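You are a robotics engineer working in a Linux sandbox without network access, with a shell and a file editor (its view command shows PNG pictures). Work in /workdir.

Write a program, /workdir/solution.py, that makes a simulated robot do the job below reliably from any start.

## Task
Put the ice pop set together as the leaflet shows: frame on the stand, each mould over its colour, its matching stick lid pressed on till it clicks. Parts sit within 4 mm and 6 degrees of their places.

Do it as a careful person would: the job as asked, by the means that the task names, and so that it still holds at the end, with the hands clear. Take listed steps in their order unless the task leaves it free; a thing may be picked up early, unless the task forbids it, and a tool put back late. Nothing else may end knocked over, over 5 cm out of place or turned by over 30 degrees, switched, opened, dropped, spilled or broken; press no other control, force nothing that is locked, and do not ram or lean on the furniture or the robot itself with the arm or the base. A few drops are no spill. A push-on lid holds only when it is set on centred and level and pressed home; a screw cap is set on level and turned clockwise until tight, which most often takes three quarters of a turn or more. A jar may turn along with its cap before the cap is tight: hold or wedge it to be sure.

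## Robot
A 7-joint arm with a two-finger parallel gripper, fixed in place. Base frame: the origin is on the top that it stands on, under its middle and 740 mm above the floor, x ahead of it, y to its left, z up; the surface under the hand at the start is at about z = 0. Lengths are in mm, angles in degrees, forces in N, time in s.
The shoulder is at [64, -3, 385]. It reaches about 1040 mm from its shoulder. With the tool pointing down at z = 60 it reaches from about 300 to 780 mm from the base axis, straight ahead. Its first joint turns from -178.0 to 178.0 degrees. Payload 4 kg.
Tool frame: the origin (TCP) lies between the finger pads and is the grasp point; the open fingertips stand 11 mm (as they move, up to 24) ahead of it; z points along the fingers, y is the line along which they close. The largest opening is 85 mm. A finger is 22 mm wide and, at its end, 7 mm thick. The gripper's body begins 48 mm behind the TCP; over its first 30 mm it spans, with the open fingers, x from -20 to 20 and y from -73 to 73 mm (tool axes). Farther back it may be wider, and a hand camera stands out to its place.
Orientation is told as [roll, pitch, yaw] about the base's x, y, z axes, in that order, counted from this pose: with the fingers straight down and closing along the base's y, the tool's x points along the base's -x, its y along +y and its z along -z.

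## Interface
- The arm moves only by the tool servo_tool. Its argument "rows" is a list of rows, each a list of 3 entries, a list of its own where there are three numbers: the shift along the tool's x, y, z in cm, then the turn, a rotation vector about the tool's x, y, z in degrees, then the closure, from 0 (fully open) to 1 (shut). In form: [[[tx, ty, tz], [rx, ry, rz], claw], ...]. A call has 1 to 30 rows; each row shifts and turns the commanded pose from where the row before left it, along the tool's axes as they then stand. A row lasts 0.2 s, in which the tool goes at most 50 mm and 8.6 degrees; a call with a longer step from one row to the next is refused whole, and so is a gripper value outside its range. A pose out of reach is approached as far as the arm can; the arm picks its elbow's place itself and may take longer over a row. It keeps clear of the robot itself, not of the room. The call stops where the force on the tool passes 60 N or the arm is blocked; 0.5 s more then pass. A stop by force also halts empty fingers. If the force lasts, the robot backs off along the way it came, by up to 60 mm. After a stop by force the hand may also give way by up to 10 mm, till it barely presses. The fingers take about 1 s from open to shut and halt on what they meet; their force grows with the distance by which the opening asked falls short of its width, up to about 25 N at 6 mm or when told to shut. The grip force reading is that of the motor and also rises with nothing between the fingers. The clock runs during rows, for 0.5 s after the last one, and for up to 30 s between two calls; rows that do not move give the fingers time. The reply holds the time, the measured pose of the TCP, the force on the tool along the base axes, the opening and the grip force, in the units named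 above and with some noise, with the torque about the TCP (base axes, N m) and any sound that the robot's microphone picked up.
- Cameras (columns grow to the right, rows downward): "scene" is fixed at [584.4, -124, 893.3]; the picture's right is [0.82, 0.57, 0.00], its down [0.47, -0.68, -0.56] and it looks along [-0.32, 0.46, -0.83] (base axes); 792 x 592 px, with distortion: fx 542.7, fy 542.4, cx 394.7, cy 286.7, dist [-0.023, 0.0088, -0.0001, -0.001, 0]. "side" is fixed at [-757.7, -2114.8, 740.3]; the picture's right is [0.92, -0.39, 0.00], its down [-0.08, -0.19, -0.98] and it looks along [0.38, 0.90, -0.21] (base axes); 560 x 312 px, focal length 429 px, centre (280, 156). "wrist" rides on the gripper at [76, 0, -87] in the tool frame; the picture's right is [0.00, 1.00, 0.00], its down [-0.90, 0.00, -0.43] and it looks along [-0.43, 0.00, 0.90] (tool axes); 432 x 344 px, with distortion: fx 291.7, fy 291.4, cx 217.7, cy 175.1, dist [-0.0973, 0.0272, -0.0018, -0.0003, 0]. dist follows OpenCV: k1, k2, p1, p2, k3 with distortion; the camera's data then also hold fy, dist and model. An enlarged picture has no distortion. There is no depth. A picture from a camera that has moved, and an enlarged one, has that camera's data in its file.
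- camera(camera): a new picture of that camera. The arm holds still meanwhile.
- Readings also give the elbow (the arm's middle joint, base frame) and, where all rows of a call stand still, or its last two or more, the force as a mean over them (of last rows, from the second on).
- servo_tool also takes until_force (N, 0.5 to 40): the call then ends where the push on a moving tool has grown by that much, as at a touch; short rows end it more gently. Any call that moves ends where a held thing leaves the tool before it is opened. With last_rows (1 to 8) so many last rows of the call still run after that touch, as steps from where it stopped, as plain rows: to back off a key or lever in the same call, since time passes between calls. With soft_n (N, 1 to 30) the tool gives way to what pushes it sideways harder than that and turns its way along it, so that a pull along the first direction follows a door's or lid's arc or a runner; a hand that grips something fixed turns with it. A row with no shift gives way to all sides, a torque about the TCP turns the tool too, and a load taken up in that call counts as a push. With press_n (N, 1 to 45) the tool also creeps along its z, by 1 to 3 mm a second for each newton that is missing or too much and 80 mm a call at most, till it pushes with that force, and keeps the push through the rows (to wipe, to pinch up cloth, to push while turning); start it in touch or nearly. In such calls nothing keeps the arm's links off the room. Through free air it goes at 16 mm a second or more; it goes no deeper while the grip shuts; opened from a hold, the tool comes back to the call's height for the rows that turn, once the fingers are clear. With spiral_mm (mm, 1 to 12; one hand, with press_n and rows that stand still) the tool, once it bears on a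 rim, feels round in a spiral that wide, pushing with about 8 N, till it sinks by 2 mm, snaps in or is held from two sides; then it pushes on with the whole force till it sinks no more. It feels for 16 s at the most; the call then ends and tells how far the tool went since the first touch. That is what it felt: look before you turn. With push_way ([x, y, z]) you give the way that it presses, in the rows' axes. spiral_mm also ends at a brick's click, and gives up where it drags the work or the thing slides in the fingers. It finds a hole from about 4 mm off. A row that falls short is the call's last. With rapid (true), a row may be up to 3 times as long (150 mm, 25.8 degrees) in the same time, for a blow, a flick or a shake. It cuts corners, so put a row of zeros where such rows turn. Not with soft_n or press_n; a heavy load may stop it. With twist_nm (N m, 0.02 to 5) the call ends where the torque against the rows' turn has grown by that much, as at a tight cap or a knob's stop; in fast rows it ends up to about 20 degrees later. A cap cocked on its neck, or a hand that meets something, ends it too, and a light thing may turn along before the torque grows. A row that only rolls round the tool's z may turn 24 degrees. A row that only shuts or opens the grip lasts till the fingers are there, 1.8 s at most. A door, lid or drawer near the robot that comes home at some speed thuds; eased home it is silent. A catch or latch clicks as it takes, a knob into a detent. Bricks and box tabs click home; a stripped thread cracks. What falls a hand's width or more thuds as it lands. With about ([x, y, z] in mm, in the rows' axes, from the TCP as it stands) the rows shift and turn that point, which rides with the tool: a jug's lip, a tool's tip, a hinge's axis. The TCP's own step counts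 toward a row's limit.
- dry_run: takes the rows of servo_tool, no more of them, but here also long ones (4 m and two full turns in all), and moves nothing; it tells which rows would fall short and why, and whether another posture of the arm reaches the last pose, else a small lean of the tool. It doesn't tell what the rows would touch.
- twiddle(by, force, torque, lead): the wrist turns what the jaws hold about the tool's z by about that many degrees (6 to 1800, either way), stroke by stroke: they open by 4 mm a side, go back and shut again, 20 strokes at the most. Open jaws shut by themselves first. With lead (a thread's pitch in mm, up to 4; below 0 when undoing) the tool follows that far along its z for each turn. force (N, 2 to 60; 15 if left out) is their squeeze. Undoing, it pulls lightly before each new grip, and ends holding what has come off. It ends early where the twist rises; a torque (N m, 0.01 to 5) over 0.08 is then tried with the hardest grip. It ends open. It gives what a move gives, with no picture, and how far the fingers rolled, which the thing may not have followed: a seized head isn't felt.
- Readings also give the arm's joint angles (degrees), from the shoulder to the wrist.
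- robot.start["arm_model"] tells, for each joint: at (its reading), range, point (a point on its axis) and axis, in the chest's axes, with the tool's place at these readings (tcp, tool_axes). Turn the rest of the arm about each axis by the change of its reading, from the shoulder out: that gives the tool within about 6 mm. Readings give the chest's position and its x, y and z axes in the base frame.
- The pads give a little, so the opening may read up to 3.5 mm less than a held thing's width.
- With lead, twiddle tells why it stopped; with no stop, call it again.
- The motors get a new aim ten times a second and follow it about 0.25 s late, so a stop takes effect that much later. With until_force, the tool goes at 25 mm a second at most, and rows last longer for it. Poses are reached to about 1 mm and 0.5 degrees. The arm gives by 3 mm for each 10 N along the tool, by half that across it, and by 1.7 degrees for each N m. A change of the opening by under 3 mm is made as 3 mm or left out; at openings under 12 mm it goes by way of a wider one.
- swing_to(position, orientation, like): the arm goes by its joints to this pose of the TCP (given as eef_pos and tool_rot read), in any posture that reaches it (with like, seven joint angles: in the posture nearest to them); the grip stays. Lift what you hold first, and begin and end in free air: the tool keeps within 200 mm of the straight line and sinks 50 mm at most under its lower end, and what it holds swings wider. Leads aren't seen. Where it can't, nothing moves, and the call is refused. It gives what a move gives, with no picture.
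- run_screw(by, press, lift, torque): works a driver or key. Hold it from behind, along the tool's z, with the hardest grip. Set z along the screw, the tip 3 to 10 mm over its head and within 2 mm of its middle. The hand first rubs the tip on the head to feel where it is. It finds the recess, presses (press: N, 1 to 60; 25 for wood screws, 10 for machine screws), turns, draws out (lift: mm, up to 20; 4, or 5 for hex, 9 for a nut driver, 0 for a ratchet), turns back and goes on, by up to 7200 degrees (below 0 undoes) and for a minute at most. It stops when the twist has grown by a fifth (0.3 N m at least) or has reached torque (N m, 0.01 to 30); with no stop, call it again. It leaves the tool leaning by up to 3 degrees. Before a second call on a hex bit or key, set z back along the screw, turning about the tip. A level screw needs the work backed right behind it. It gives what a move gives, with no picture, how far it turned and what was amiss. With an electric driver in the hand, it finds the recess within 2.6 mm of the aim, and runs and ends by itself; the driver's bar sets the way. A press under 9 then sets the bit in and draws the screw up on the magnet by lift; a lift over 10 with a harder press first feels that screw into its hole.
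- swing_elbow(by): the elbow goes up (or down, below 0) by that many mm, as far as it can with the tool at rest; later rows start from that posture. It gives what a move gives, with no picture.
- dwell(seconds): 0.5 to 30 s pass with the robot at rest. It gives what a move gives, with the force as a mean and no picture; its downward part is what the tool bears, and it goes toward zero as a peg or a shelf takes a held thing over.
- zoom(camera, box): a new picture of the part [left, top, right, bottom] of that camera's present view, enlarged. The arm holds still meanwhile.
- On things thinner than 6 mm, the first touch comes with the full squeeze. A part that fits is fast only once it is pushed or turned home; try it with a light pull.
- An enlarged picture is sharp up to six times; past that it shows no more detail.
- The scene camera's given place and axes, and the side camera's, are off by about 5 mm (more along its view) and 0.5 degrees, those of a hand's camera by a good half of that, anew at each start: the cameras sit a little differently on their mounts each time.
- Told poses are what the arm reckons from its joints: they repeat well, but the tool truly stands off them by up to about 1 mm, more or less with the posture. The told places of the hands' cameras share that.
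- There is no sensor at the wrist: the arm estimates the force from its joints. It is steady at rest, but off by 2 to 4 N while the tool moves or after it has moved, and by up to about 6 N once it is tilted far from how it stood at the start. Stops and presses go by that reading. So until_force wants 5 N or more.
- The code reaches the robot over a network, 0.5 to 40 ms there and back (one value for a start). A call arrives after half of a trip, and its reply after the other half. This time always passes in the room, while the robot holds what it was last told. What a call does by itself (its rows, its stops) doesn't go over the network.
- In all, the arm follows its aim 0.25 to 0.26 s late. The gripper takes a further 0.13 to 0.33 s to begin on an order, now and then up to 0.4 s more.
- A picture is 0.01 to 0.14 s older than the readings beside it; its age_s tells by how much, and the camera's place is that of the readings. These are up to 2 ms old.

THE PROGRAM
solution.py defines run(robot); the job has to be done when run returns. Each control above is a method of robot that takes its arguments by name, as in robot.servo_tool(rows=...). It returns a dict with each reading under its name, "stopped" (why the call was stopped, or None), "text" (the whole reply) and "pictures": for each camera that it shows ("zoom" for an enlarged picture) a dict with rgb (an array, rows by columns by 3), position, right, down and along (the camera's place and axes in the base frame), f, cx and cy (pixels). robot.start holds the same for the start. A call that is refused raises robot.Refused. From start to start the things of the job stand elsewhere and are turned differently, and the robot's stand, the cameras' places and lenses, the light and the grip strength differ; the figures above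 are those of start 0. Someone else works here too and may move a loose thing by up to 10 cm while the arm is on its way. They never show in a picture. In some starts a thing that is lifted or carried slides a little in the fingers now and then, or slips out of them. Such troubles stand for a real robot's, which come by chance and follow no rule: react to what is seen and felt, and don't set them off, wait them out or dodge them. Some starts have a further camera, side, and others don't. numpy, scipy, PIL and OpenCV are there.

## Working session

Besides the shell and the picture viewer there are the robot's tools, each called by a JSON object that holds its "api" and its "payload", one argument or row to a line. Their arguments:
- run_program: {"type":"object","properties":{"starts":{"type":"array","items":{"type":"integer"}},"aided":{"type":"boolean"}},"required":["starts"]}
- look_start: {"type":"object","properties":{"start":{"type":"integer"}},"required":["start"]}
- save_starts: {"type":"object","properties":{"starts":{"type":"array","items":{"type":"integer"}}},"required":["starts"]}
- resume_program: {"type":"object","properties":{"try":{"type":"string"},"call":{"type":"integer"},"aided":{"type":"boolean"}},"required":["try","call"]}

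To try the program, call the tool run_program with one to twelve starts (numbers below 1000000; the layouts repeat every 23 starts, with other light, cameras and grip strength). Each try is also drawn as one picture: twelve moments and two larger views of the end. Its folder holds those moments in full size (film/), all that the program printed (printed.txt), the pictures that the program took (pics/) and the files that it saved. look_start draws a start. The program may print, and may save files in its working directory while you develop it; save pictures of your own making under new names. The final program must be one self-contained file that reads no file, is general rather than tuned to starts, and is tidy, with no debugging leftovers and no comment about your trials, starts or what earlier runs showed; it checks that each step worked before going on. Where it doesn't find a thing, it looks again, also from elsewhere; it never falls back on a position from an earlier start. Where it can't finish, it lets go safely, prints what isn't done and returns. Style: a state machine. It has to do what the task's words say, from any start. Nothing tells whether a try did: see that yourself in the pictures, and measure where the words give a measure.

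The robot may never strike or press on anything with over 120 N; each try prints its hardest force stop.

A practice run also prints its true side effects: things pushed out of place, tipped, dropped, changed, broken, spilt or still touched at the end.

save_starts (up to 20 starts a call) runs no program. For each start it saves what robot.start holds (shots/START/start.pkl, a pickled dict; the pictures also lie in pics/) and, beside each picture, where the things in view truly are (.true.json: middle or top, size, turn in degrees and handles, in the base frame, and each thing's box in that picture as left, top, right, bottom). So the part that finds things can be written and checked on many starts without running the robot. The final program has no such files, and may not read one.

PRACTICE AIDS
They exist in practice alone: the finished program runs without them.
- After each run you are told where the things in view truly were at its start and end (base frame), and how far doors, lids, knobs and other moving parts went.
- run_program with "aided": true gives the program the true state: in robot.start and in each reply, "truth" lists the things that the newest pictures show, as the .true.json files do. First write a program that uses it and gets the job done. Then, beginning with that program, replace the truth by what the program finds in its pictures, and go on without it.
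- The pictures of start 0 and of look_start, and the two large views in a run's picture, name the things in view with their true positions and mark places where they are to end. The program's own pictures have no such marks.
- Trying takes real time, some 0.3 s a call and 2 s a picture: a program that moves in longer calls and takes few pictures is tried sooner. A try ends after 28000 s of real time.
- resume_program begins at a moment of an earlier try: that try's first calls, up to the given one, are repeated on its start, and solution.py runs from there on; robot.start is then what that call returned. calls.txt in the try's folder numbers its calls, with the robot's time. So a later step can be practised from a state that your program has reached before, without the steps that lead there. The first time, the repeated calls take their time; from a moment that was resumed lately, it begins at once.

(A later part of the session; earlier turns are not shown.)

View /workdir/runs/038_start5012/film.png

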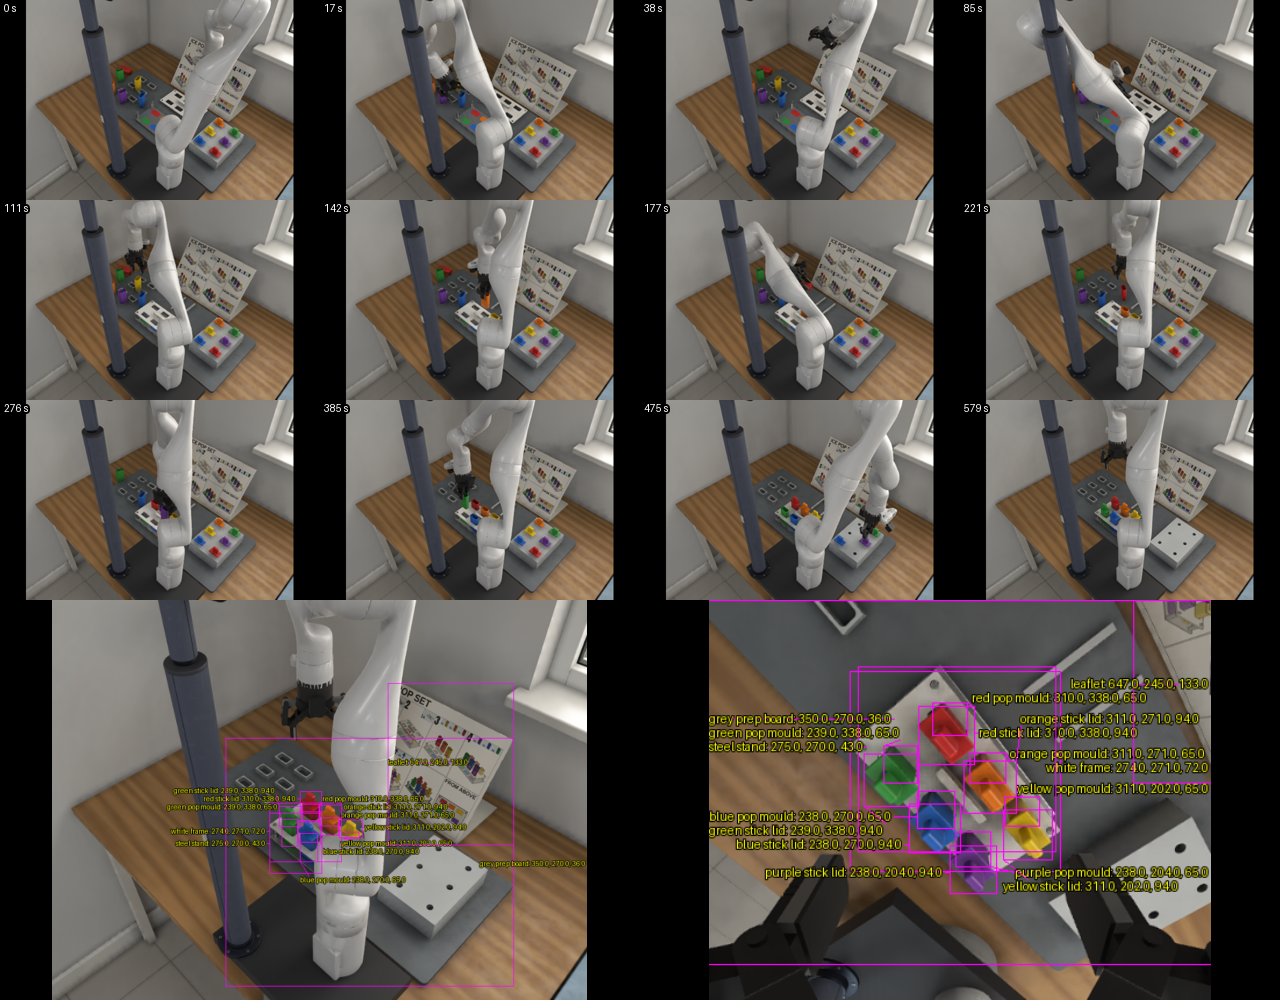

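{"api": "run_program", "payload": {
  "starts": [6003,6004,6005,6006,6007,6008,6009,6010,6011,6012,6013]
}}

```text
start 6003: the program ran to its end; ended at 404 s after 362 calls; force stops 0; side effects: none; picture: runs/039_start6003/film.png
truly, at the start (base frame, mm): white frame middle [455.0, 320.0, 34.0], turned -90.0 degrees; red pop mould middle [327.0, 703.0, 57.0], turned -78.0 degrees; orange pop mould middle [235.0, 512.0, 57.0], turned 136.0 degrees; yellow pop mould middle [415.0, 614.0, 57.0], turned 114.0 degrees; green pop mould middle [448.0, 789.0, 11.0], turned -9.0 degrees; blue pop mould middle [481.0, 707.0, 57.0], turned -123.0 degrees; purple pop mould middle [263.0, 709.0, 57.0], turned -65.0 degrees; red stick lid middle [295.0, 0.0, 66.0], turned -90.0 degrees; orange stick lid middle [445.0, 85.0, 66.0], turned -90.0 degrees; yellow stick lid middle [370.0, 85.0, 66.0], turned -90.0 degrees; green stick lid middle [445.0, 0.0, 66.0], turned -90.0 degrees; blue stick lid middle [295.0, 85.0, 66.0], turned -90.0 degrees; purple stick lid middle [370.0, 0.0, 66.0], turned -90.0 degrees; steel stand middle [275.0, 320.0, 43.0], turned -90.0 degrees; grey prep board middle [350.0, 320.0, 36.0], turned -90.0 degrees
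truly, at the end (base frame, mm): white frame middle [274.0, 320.0, 72.0], turned -90.0 degrees; red pop mould middle [312.0, 387.0, 65.0], turned -90.0 degrees; orange pop mould middle [310.0, 320.0, 65.0], turned 90.0 degrees; yellow pop mould middle [310.0, 252.0, 65.0], turned 90.0 degrees; green pop mould middle [237.0, 389.0, 65.0], turned -90.0 degrees; blue pop mould middle [237.0, 322.0, 65.0], turned -90.0 degrees; purple pop mould middle [237.0, 252.0, 65.0], turned -90.0 degrees; red stick lid middle [312.0, 387.0, 94.0], turned -90.0 degrees; orange stick lid middle [310.0, 320.0, 94.0], turned -90.0 degrees; yellow stick lid middle [310.0, 252.0, 94.0], turned -89.0 degrees; green stick lid middle [237.0, 389.0, 94.0], turned 90.0 degrees; blue stick lid middle [237.0, 322.0, 94.0], turned -89.0 degrees; purple stick lid middle [237.0, 252.0, 94.0], turned 90.0 degrees; steel stand middle [275.0, 320.0, 43.0], turned -90.0 degrees; grey prep board middle [350.0, 320.0, 36.0], turned -90.0 degrees; leaflet middle [644.0, 332.0, 133.0], turned -91.0 degrees
The ice pop set is put together.

start 6004: the program ran to its end; ended at 426 s after 358 calls; force stops 0; side effects: none; picture: runs/039_start6004/film.png
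truly, at the start (base frame, mm): white frame middle [455.0, 220.0, 34.0], turned -90.0 degrees; red pop mould middle [592.0, 547.0, 11.0], turned 100.0 degrees; orange pop mould middle [277.0, 380.0, 57.0], turned 122.0 degrees; yellow pop mould middle [521.0, 481.0, 57.0], turned 66.0 degrees; green pop mould middle [369.0, 611.0, 57.0], turned -172.0 degrees; blue pop mould middle [339.0, 499.0, 57.0], turned 120.0 degrees; purple pop mould middle [256.0, 600.0, 57.0], turned 110.0 degrees; red stick lid middle [295.0, -100.0, 66.0], turned -90.0 degrees; orange stick lid middle [445.0, -15.0, 66.0], turned -90.0 degrees; yellow stick lid middle [370.0, -15.0, 66.0], turned -90.0 degrees; green stick lid middle [445.0, -100.0, 66.0], turned -90.0 degrees; blue stick lid middle [295.0, -15.0, 66.0], turned -90.0 degrees; purple stick lid middle [370.0, -100.0, 66.0], turned -90.0 degrees; grey prep board middle [350.0, 220.0, 36.0], turned -90.0 degrees; leaflet middle [665.0, 276.0, 133.0], turned -90.0 degrees
truly, at the end (base frame, mm): white frame middle [274.0, 220.0, 72.0], turned -90.0 degrees; red pop mould middle [310.0, 287.0, 65.0], turned 90.0 degrees; orange pop mould middle [311.0, 220.0, 65.0], turned 90.0 degrees; yellow pop mould middle [311.0, 153.0, 65.0], turned 90.0 degrees; green pop mould middle [238.0, 289.0, 65.0], turned -90.0 degrees; blue pop mould middle [237.0, 221.0, 65.0], turned 90.0 degrees; purple pop mould middle [239.0, 152.0, 65.0], turned 90.0 degrees; red stick lid middle [310.0, 287.0, 94.0], turned 90.0 degrees; orange stick lid middle [311.0, 220.0, 94.0], turned 90.0 degrees; yellow stick lid middle [311.0, 153.0, 94.0], turned 90.0 degrees; green stick lid middle [238.0, 289.0, 94.0], turned 90.0 degrees; blue stick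 lid middle [237.0, 221.0, 94.0], turned -90.0 degrees; purple stick lid middle [239.0, 152.0, 94.0], turned 90.0 degrees; steel stand middle [275.0, 220.0, 43.0], turned -90.0 degrees; grey prep board middle [350.0, 220.0, 36.0], turned -90.0 degrees; leaflet middle [665.0, 276.0, 133.0], turned -90.0 degrees
The ice pop set is put together.

start 6005: the program ran to its end; ended at 356 s after 337 calls; force stops 0; side effects: none; picture: runs/039_start6005/film.png
truly, at the start (base frame, mm): white frame middle [405.0, 370.0, 34.0], turned -90.0 degrees; red pop mould middle [469.0, 727.0, 57.0], turned -34.0 degrees; orange pop mould middle [184.0, 673.0, 57.0], turned 129.0 degrees; yellow pop mould middle [435.0, 629.0, 57.0], turned -4.0 degrees; green pop mould middle [357.0, 665.0, 57.0], turned 91.0 degrees; blue pop mould middle [353.0, 741.0, 57.0], turned -107.0 degrees; purple pop mould middle [168.0, 527.0, 57.0], turned 72.0 degrees; red stick lid middle [245.0, 50.0, 66.0], turned -90.0 degrees; orange stick lid middle [395.0, 135.0, 66.0], turned -90.0 degrees; yellow stick lid middle [320.0, 135.0, 66.0], turned -90.0 degrees; green stick lid middle [395.0, 50.0, 66.0], turned -90.0 degrees; blue stick lid middle [245.0, 135.0, 66.0], turned -90.0 degrees; purple stick lid middle [320.0, 50.0, 66.0], turned -90.0 degrees; steel stand middle [225.0, 370.0, 43.0], turned -90.0 degrees; grey prep board middle [300.0, 370.0, 36.0], turned -90.0 degrees
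truly, at the end (base frame, mm): white frame middle [225.0, 371.0, 72.0], turned -90.0 degrees; red pop mould middle [260.0, 439.0, 65.0], turned -91.0 degrees; orange pop mould middle [262.0, 371.0, 65.0], turned 90.0 degrees; yellow pop mould middle [261.0, 303.0, 65.0], turned 90.0 degrees; green pop mould middle [189.0, 439.0, 65.0], turned 90.0 degrees; blue pop mould middle [188.0, 370.0, 65.0], turned -90.0 degrees; purple pop mould middle [189.0, 302.0, 65.0], turned 90.0 degrees; red stick lid middle [260.0, 439.0, 94.0], turned -90.0 degrees; orange stick lid middle [262.0, 371.0, 94.0], turned -90.0 degrees; yellow stick lid middle [261.0, 303.0, 94.0], turned -90.0 degrees; green stick lid middle [189.0, 439.0, 94.0], turned -90.0 degrees; blue stick lid middle [188.0, 370.0, 94.0], turned -90.0 degrees; purple stick lid middle [189.0, 302.0, 94.0], turned -90.0 degrees; steel stand middle [225.0, 370.0, 43.0], turned -90.0 degrees; grey prep board middle [300.0, 370.0, 36.0], turned -90.0 degrees; leaflet middle [596.0, 462.0, 133.0], turned -90.0 degrees
The ice pop set is put together.

start 6006: the program ran to its end; ended at 459 s after 415 calls; force stops 0; side effects: none; picture: runs/039_start6006/film.png
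truly, at the start (base frame, mm): white frame middle [455.0, 220.0, 34.0], turned -90.0 degrees; red pop mould middle [370.0, 455.0, 57.0], turned -90.0 degrees; orange pop mould middle [196.0, 472.0, 57.0], turned -137.0 degrees; yellow pop mould middle [526.0, 459.0, 57.0], turned 162.0 degrees; green pop mould middle [438.0, 601.0, 57.0], turned -74.0 degrees; blue pop mould middle [336.0, 617.0, 57.0], turned 61.0 degrees; purple pop mould middle [261.0, 617.0, 57.0], turned -142.0 degrees; red stick lid middle [295.0, -100.0, 66.0], turned -90.0 degrees; orange stick lid middle [445.0, -15.0, 66.0], turned -90.0 degrees; yellow stick lid middle [370.0, -15.0, 66.0], turned -90.0 degrees; green stick lid middle [445.0, -100.0, 66.0], turned -90.0 degrees; blue stick lid middle [295.0, -15.0, 66.0], turned -90.0 degrees; purple stick lid middle [370.0, -100.0, 66.0], turned -90.0 degrees; grey prep board middle [350.0, 220.0, 36.0], turned -90.0 degrees; leaflet middle [663.0, 222.0, 133.0], turned -89.0 degrees
truly, at the end (base frame, mm): white frame middle [276.0, 221.0, 72.0], turned -90.0 degrees; red pop mould middle [312.0, 288.0, 65.0], turned -90.0 degrees; orange pop mould middle [312.0, 222.0, 65.0], turned -89.0 degrees; yellow pop mould middle [312.0, 153.0, 65.0], turned -90.0 degrees; green pop mould middle [239.0, 290.0, 65.0], turned -90.0 degrees; blue pop mould middle [241.0, 220.0, 65.0], turned 90.0 degrees; purple pop mould middle [241.0, 153.0, 65.0], turned -90.0 degrees; red stick lid middle [312.0, 288.0, 94.0], turned 90.0 degrees; orange stick lid middle [312.0, 222.0, 94.0], turned 90.0 degrees; yellow stick lid middle [312.0, 153.0, 94.0], turned 90.0 degrees; green stick lid middle [239.0, 290.0, 94.0], turned 90.0 degrees; blue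 stick lid middle [241.0, 220.0, 94.0], turned -89.0 degrees; purple stick lid middle [241.0, 153.0, 94.0], turned 90.0 degrees; steel stand middle [275.0, 220.0, 43.0], turned -90.0 degrees; grey prep board middle [350.0, 220.0, 36.0], turned -90.0 degrees; leaflet middle [663.0, 222.0, 133.0], turned -89.0 degrees
carry: stopped in row 2: the held thing left the tool
carry: stopped in row 2: the held thing left the tool
carry: stopped in row 2: the held thing left the tool
The ice pop set is put together.

start 6007: the program ran to its end; ended at 385 s after 346 calls; force stops 0; side effects: none; picture: runs/039_start6007/film.png
truly, at the start (base frame, mm): white frame middle [455.0, 320.0, 34.0], turned -90.0 degrees; red pop mould middle [495.0, 581.0, 57.0], turned 102.0 degrees; orange pop mould middle [252.0, 543.0, 57.0], turned 88.0 degrees; yellow pop mould middle [506.0, 647.0, 57.0], turned 100.0 degrees; green pop mould middle [384.0, 689.0, 57.0], turned 23.0 degrees; blue pop mould middle [466.0, 699.0, 57.0], turned -174.0 degrees; purple pop mould middle [219.0, 599.0, 57.0], turned 166.0 degrees; red stick lid middle [295.0, 0.0, 66.0], turned -90.0 degrees; orange stick lid middle [445.0, 85.0, 66.0], turned -90.0 degrees; yellow stick lid middle [370.0, 85.0, 66.0], turned -90.0 degrees; green stick lid middle [445.0, 0.0, 66.0], turned -90.0 degrees; blue stick lid middle [295.0, 85.0, 66.0], turned -90.0 degrees; purple stick lid middle [370.0, 0.0, 66.0], turned -90.0 degrees; grey prep board middle [350.0, 320.0, 36.0], turned -90.0 degrees; leaflet middle [654.0, 337.0, 133.0], turned -91.0 degrees; steel stand middle [275.0, 320.0, 43.0], turned -90.0 degrees
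truly, at the end (base frame, mm): white frame middle [275.0, 320.0, 72.0], turned -90.0 degrees; red pop mould middle [311.0, 389.0, 65.0], turned 90.0 degrees; orange pop mould middle [313.0, 319.0, 65.0], turned 90.0 degrees; yellow pop mould middle [311.0, 251.0, 65.0], turned 90.0 degrees; green pop mould middle [240.0, 388.0, 65.0], turned 90.0 degrees; blue pop mould middle [240.0, 319.0, 65.0], turned 90.0 degrees; purple pop mould middle [240.0, 254.0, 65.0], turned 90.0 degrees; red stick lid middle [311.0, 389.0, 94.0], turned -90.0 degrees; orange stick lid middle [313.0, 319.0, 94.0], turned -90.0 degrees; yellow stick lid middle [311.0, 251.0, 94.0], turned -90.0 degrees; green stick lid middle [240.0, 388.0, 94.0], turned 90.0 degrees; blue stick lid middle [240.0, 319.0, 94.0], turned -91.0 degrees; purple stick lid middle [240.0, 254.0, 94.0], turned -90.0 degrees; steel stand middle [275.0, 320.0, 43.0], turned -90.0 degrees; grey prep board middle [350.0, 320.0, 36.0], turned -90.0 degrees; leaflet middle [654.0, 337.0, 133.0], turned -91.0 degrees
release: the arm did not get to its pose
The ice pop set is put together.

start 6008: the program ran to its end; ended at 377 s after 323 calls; force stops 0; side effects: none; picture: runs/039_start6008/film.png
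truly, at the start (base frame, mm): white frame middle [455.0, 220.0, 34.0], turned -90.0 degrees; red pop mould middle [306.0, 590.0, 57.0], turned 127.0 degrees; orange pop mould middle [215.0, 435.0, 57.0], turned -158.0 degrees; yellow pop mould middle [445.0, 621.0, 57.0], turned 80.0 degrees; green pop mould middle [518.0, 502.0, 57.0], turned -166.0 degrees; blue pop mould middle [372.0, 591.0, 57.0], turned -166.0 degrees; purple pop mould middle [227.0, 513.0, 57.0], turned 2.0 degrees; red stick lid middle [295.0, -100.0, 66.0], turned -90.0 degrees; orange stick lid middle [445.0, -15.0, 66.0], turned -90.0 degrees; yellow stick lid middle [370.0, -15.0, 66.0], turned -90.0 degrees; green stick lid middle [445.0, -100.0, 66.0], turned -90.0 degrees; blue stick lid middle [295.0, -15.0, 66.0], turned -90.0 degrees; purple stick lid middle [370.0, -100.0, 66.0], turned -90.0 degrees; steel stand middle [275.0, 220.0, 43.0], turned -90.0 degrees; grey prep board middle [350.0, 220.0, 36.0], turned -90.0 degrees
truly, at the end (base frame, mm): white frame middle [274.0, 220.0, 72.0], turned -90.0 degrees; red pop mould middle [310.0, 289.0, 65.0], turned 91.0 degrees; orange pop mould middle [311.0, 221.0, 65.0], turned -90.0 degrees; yellow pop mould middle [312.0, 153.0, 65.0], turned 90.0 degrees; green pop mould middle [239.0, 287.0, 65.0], turned -90.0 degrees; blue pop mould middle [237.0, 221.0, 65.0], turned -90.0 degrees; purple pop mould middle [239.0, 153.0, 65.0], turned 90.0 degrees; red stick lid middle [310.0, 289.0, 94.0], turned 91.0 degrees; orange stick lid middle [311.0, 221.0, 94.0], turned 90.0 degrees; yellow stick lid middle [312.0, 153.0, 94.0], turned 91.0 degrees; green stick lid middle [239.0, 287.0, 94.0], turned 90.0 degrees; blue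 stick lid middle [237.0, 221.0, 94.0], turned -89.0 degrees; purple stick lid middle [239.0, 153.0, 94.0], turned 90.0 degrees; steel stand middle [275.0, 220.0, 43.0], turned -90.0 degrees; grey prep board middle [350.0, 220.0, 36.0], turned -90.0 degrees; leaflet middle [659.0, 181.0, 133.0], turned -88.0 degrees
The ice pop set is put together.

start 6009: the program ran to its end; ended at 407 s after 370 calls; force stops 0; side effects: none; picture: runs/039_start6009/film.png
truly, at the start (base frame, mm): white frame middle [619.0, 46.0, 34.0], turned -135.0 degrees; red pop mould middle [725.0, 272.0, 57.0], turned -135.0 degrees; orange pop mould middle [603.0, 393.0, 57.0], turned 62.0 degrees; yellow pop mould middle [635.0, 269.0, 57.0], turned 35.0 degrees; green pop mould middle [788.0, 433.0, 57.0], turned 29.0 degrees; blue pop mould middle [964.0, 189.0, 11.0], turned 58.0 degrees; purple pop mould middle [672.0, 325.0, 57.0], turned -135.0 degrees; red stick lid middle [279.0, -67.0, 66.0], turned -135.0 degrees; orange stick lid middle [445.0, -113.0, 66.0], turned -135.0 degrees; yellow stick lid middle [392.0, -60.0, 66.0], turned -135.0 degrees; green stick lid middle [385.0, -173.0, 66.0], turned -135.0 degrees; blue stick lid middle [339.0, -7.0, 66.0], turned -135.0 degrees; purple stick lid middle [332.0, -120.0, 66.0], turned -135.0 degrees; leaflet middle [713.0, -146.0, 133.0], turned -133.0 degrees; grey prep board middle [544.0, 120.0, 36.0], turned -135.0 degrees
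truly, at the end (base frame, mm): white frame middle [491.0, 173.0, 72.0], turned -135.0 degrees; red pop mould middle [566.0, 196.0, 65.0], turned -135.0 degrees; orange pop mould middle [517.0, 147.0, 65.0], turned 45.0 degrees; yellow pop mould middle [469.0, 100.0, 65.0], turned 45.0 degrees; green pop mould middle [513.0, 245.0, 65.0], turned 45.0 degrees; blue pop mould middle [466.0, 200.0, 65.0], turned -135.0 degrees; purple pop mould middle [419.0, 150.0, 65.0], turned -135.0 degrees; red stick lid middle [566.0, 196.0, 94.0], turned -134.0 degrees; orange stick lid middle [517.0, 147.0, 94.0], turned -135.0 degrees; yellow stick lid middle [469.0, 100.0, 94.0], turned -134.0 degrees; green stick lid middle [513.0, 245.0, 94.0], turned -134.0 degrees; blue stick lid middle [466.0, 200.0, 94.0], turned -134.0 degrees; purple stick lid middle [419.0, 150.0, 94.0], turned -135.0 degrees; steel stand middle [492.0, 173.0, 43.0], turned -135.0 degrees; grey prep board middle [545.0, 120.0, 36.0], turned -135.0 degrees
The ice pop set is put together.

start 6010: the program ran to its end; ended at 419 s after 370 calls; force stops 0; side effects: none; picture: runs/039_start6010/film.png
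truly, at the start (base frame, mm): white frame middle [455.0, 370.0, 34.0], turned -90.0 degrees; red pop mould middle [370.0, 605.0, 57.0], turned -90.0 degrees; orange pop mould middle [260.0, 690.0, 57.0], turned -120.0 degrees; yellow pop mould middle [466.0, 760.0, 57.0], turned 22.0 degrees; green pop mould middle [345.0, 774.0, 57.0], turned 165.0 degrees; blue pop mould middle [502.0, 681.0, 57.0], turned -146.0 degrees; purple pop mould middle [205.0, 539.0, 57.0], turned 130.0 degrees; red stick lid middle [295.0, 50.0, 66.0], turned -90.0 degrees; orange stick lid middle [445.0, 135.0, 66.0], turned -90.0 degrees; yellow stick lid middle [370.0, 135.0, 66.0], turned -90.0 degrees; green stick lid middle [445.0, 50.0, 66.0], turned -90.0 degrees; blue stick lid middle [295.0, 135.0, 66.0], turned -90.0 degrees; purple stick lid middle [370.0, 50.0, 66.0], turned -90.0 degrees; leaflet middle [663.0, 392.0, 133.0], turned -90.0 degrees; grey prep board middle [350.0, 370.0, 36.0], turned -90.0 degrees; steel stand middle [275.0, 370.0, 43.0], turned -90.0 degrees
truly, at the end (base frame, mm): white frame middle [276.0, 370.0, 72.0], turned -90.0 degrees; red pop mould middle [311.0, 439.0, 65.0], turned -90.0 degrees; orange pop mould middle [313.0, 369.0, 65.0], turned -90.0 degrees; yellow pop mould middle [312.0, 303.0, 65.0], turned 90.0 degrees; green pop mould middle [241.0, 439.0, 65.0], turned 90.0 degrees; blue pop mould middle [241.0, 369.0, 65.0], turned -90.0 degrees; purple pop mould middle [240.0, 302.0, 65.0], turned 90.0 degrees; red stick lid middle [311.0, 439.0, 94.0], turned -90.0 degrees; orange stick lid middle [313.0, 369.0, 94.0], turned -90.0 degrees; yellow stick lid middle [312.0, 303.0, 94.0], turned -91.0 degrees; green stick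 lid middle [241.0, 439.0, 94.0], turned -90.0 degrees; blue stick lid middle [241.0, 369.0, 94.0], turned -89.0 degrees; purple stick lid middle [240.0, 302.0, 94.0], turned -89.0 degrees; steel stand middle [275.0, 370.0, 43.0], turned -90.0 degrees; grey prep board middle [350.0, 370.0, 36.0], turned -90.0 degrees
release: the arm did not get to its pose
The ice pop set is put together.

start 6011: the program ran to its end; ended at 469 s after 383 calls; force stops 0; side effects: none; picture: runs/039_start6011/film.png
truly, at the start (base frame, mm): white frame middle [455.0, 220.0, 34.0], turned -90.0 degrees; red pop mould middle [400.0, 691.0, 11.0], turned 7.0 degrees; orange pop mould middle [207.0, 474.0, 57.0], turned -93.0 degrees; yellow pop mould middle [472.0, 571.0, 57.0], turned -71.0 degrees; green pop mould middle [517.0, 503.0, 57.0], turned 38.0 degrees; blue pop mould middle [326.0, 691.0, 21.0], turned 98.0 degrees; purple pop mould middle [261.0, 394.0, 57.0], turned 110.0 degrees; red stick lid middle [295.0, -100.0, 66.0], turned -90.0 degrees; orange stick lid middle [445.0, -15.0, 66.0], turned -90.0 degrees; yellow stick lid middle [370.0, -15.0, 66.0], turned -90.0 degrees; green stick lid middle [445.0, -100.0, 66.0], turned -90.0 degrees; blue stick lid middle [295.0, -15.0, 66.0], turned -90.0 degrees; purple stick lid middle [370.0, -100.0, 66.0], turned -90.0 degrees; steel stand middle [275.0, 220.0, 43.0], turned -90.0 degrees; grey prep board middle [350.0, 220.0, 36.0], turned -90.0 degrees
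truly, at the end (base frame, mm): white frame middle [275.0, 221.0, 72.0], turned -90.0 degrees; red pop mould middle [311.0, 289.0, 65.0], turned -90.0 degrees; orange pop mould middle [311.0, 222.0, 65.0], turned -90.0 degrees; yellow pop mould middle [311.0, 152.0, 65.0], turned -89.0 degrees; green pop mould middle [240.0, 289.0, 65.0], turned 90.0 degrees; blue pop mould middle [239.0, 222.0, 65.0], turned -90.0 degrees; purple pop mould middle [239.0, 153.0, 65.0], turned 90.0 degrees; red stick lid middle [311.0, 289.0, 94.0], turned 91.0 degrees; orange stick lid middle [311.0, 222.0, 94.0], turned 91.0 degrees; yellow stick lid middle [311.0, 152.0, 94.0], turned 90.0 degrees; green stick lid middle [240.0, 289.0, 94.0], turned 90.0 degrees; blue stick lid middle [239.0, 222.0, 94.0], turned -90.0 degrees; purple stick lid middle [239.0, 153.0, 94.0], turned 90.0 degrees; steel stand middle [275.0, 220.0, 43.0], turned -90.0 degrees; grey prep board middle [350.0, 220.0, 36.0], turned -90.0 degrees; leaflet middle [657.0, 113.0, 133.0], turned -90.0 degrees
The ice pop set is put together.

start 6012: the program ran to its end; ended at 481 s after 406 calls; force stops 0; side effects: none; picture: runs/039_start6012/film.png
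truly, at the start (base frame, mm): white frame middle [455.0, 320.0, 34.0], turned -90.0 degrees; red pop mould middle [311.0, 706.0, 57.0], turned 56.0 degrees; orange pop mould middle [244.0, 683.0, 57.0], turned -45.0 degrees; yellow pop mould middle [608.0, 542.0, 11.0], turned 82.0 degrees; green pop mould middle [336.0, 618.0, 57.0], turned 77.0 degrees; blue pop mould middle [422.0, 790.0, 11.0], turned 174.0 degrees; purple pop mould middle [204.0, 550.0, 57.0], turned -67.0 degrees; red stick lid middle [295.0, 0.0, 66.0], turned -90.0 degrees; orange stick lid middle [445.0, 85.0, 66.0], turned -90.0 degrees; yellow stick lid middle [370.0, 85.0, 66.0], turned -90.0 degrees; green stick lid middle [445.0, 0.0, 66.0], turned -90.0 degrees; blue stick lid middle [295.0, 85.0, 66.0], turned -90.0 degrees; purple stick lid middle [370.0, 0.0, 66.0], turned -90.0 degrees; leaflet middle [660.0, 261.0, 133.0], turned -91.0 degrees; grey prep board middle [350.0, 320.0, 36.0], turned -90.0 degrees; steel stand middle [275.0, 320.0, 43.0], turned -90.0 degrees
truly, at the end (base frame, mm): white frame middle [276.0, 321.0, 72.0], turned -90.0 degrees; red pop mould middle [312.0, 390.0, 65.0], turned 90.0 degrees; orange pop mould middle [311.0, 320.0, 65.0], turned -90.0 degrees; yellow pop mould middle [311.0, 253.0, 65.0], turned 89.0 degrees; green pop mould middle [240.0, 388.0, 65.0], turned 91.0 degrees; blue pop mould middle [240.0, 322.0, 65.0], turned 90.0 degrees; purple pop mould middle [241.0, 254.0, 65.0], turned -90.0 degrees; red stick lid middle [312.0, 390.0, 94.0], turned -90.0 degrees; orange stick lid middle [311.0, 320.0, 94.0], turned -91.0 degrees; yellow stick lid middle [311.0, 253.0, 94.0], turned -91.0 degrees; green stick lid middle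 [240.0, 388.0, 94.0], turned 90.0 degrees; blue stick lid middle [240.0, 322.0, 94.0], turned -90.0 degrees; purple stick lid middle [241.0, 254.0, 94.0], turned -91.0 degrees; steel stand middle [275.0, 320.0, 43.0], turned -90.0 degrees; grey prep board middle [350.0, 320.0, 36.0], turned -90.0 degrees; leaflet middle [660.0, 261.0, 133.0], turned -91.0 degrees
The ice pop set is put together.

start 6013: the program ran to its end; ended at 472 s after 406 calls; force stops 0; side effects: none; picture: runs/039_start6013/film.png
truly, at the start (base frame, mm): white frame middle [455.0, 320.0, 34.0], turned -90.0 degrees; red pop mould middle [481.0, 580.0, 57.0], turned -97.0 degrees; orange pop mould middle [227.0, 550.0, 57.0], turned -20.0 degrees; yellow pop mould middle [333.0, 636.0, 57.0], turned 108.0 degrees; green pop mould middle [427.0, 790.0, 11.0], turned -169.0 degrees; blue pop mould middle [591.0, 647.0, 11.0], turned 82.0 degrees; purple pop mould middle [226.0, 697.0, 57.0], turned -44.0 degrees; red stick lid middle [295.0, 0.0, 66.0], turned -90.0 degrees; orange stick lid middle [445.0, 85.0, 66.0], turned -90.0 degrees; yellow stick lid middle [370.0, 85.0, 66.0], turned -90.0 degrees; green stick lid middle [445.0, 0.0, 66.0], turned -90.0 degrees; blue stick lid middle [295.0, 85.0, 66.0], turned -90.0 degrees; purple stick lid middle [370.0, 0.0, 66.0], turned -90.0 degrees; leaflet middle [660.0, 321.0, 133.0], turned -90.0 degrees; grey prep board middle [350.0, 320.0, 36.0], turned -90.0 degrees; steel stand middle [275.0, 320.0, 43.0], turned -90.0 degrees
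truly, at the end (base frame, mm): white frame middle [275.0, 320.0, 72.0], turned -90.0 degrees; red pop mould middle [311.0, 387.0, 65.0], turned -90.0 degrees; orange pop mould middle [310.0, 318.0, 65.0], turned -90.0 degrees; yellow pop mould middle [311.0, 251.0, 65.0], turned 89.0 degrees; green pop mould middle [239.0, 388.0, 65.0], turned 89.0 degrees; blue pop mould middle [240.0, 320.0, 65.0], turned 89.0 degrees; purple pop mould middle [239.0, 253.0, 65.0], turned -90.0 degrees; red stick lid middle [311.0, 387.0, 94.0], turned -90.0 degrees; orange stick lid middle [310.0, 318.0, 94.0], turned -90.0 degrees; yellow stick lid middle [311.0, 251.0, 94.0], turned -91.0 degrees; green stick lid middle [239.0, 388.0, 94.0], turned 89.0 degrees; blue stick lid middle [240.0, 320.0, 94.0], turned -90.0 degrees; purple stick lid middle [239.0, 253.0, 94.0], turned -90.0 degrees; steel stand middle [275.0, 320.0, 43.0], turned -90.0 degrees; grey prep board middle [350.0, 320.0, 36.0], turned -90.0 degrees; leaflet middle [660.0, 321.0, 133.0], turned -90.0 degrees
The ice pop set is put together.
```

```bash
cd /workdir; cmp solution.py dev/final_038.py && echo same; for d in 039_start6007 039_start6010; do echo == $d; cat runs/$d/printed.txt; head -3 runs/$d/calls.txt; awk '{printf "%s%s ", $1, substr($4,1,1)} END{print ""}' runs/$d/calls.txt | grep -o -E "([0-9]+s ){1,}[0-9]+c" | awk 'NF>=9' | tail -20; done; ls runs/039_start6007/pics | tail -3
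```

```text
same
== 039_start6007
release: the arm did not get to its pose
The ice pop set is put together.
1 2.5 s servo_tool
2 2.5 s dry_run
3 4.2 s servo_tool
210s 211s 212s 213s 214s 215s 216s 217s 218s 219c
234s 235s 236s 237s 238s 239s 240s 241s 242s 243c
257s 258s 259s 260s 261s 262s 263s 264s 265s 266c
301s 302s 303s 304s 305s 306s 307s 308s 309s 310c
325s 326s 327s 328s 329s 330s 331s 332s 333s 334s 335c
== 039_start6010
release: the arm did not get to its pose
The ice pop set is put together.
1 2.6 s servo_tool
2 2.6 s dry_run
3 5.1 s servo_tool
230s 231s 232s 233s 234s 235s 236s 237s 238c
253s 254s 255s 256s 257s 258s 259s 260s 261s 262s 263c
278s 279s 280s 281s 282s 283s 284s 285s 286c
301s 302s 303s 304s 305s 306s 307s 308s 309s 310c
325s 326s 327s 328s 329s 330s 331s 332s 333c
348s 349s 350s 351s 352s 353s 354s 355s 356s 357s 358s 359c
378_wrist.png
381_wrist.json
381_wrist.png
```

```bash
cd /workdir && cmp solution.py dev/final_038.py && echo same && wc -l solution.py && python3 -m py_compile solution.py && echo compiles && grep -nE "open\(|pickle|truth|np\.load|imread|imwrite|\.save\(" solution.py | head; grep -niE "#.*(start [0-9]|trial|earlier run|debug|try [0-9])" solution.py | head; ls
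```

```text
same
1874 solution.py
compiles
904:    def open(self, width):
1706:        arm.open(move.opening)
1798:        arm.open(max(move.grip.width, arm.width - 2) + RELEASE_GAP)
1833:            arm.open(arm.width + RELEASE_GAP)
__pycache__
dev
pics
runs
shots
solution.py
src
start0
```

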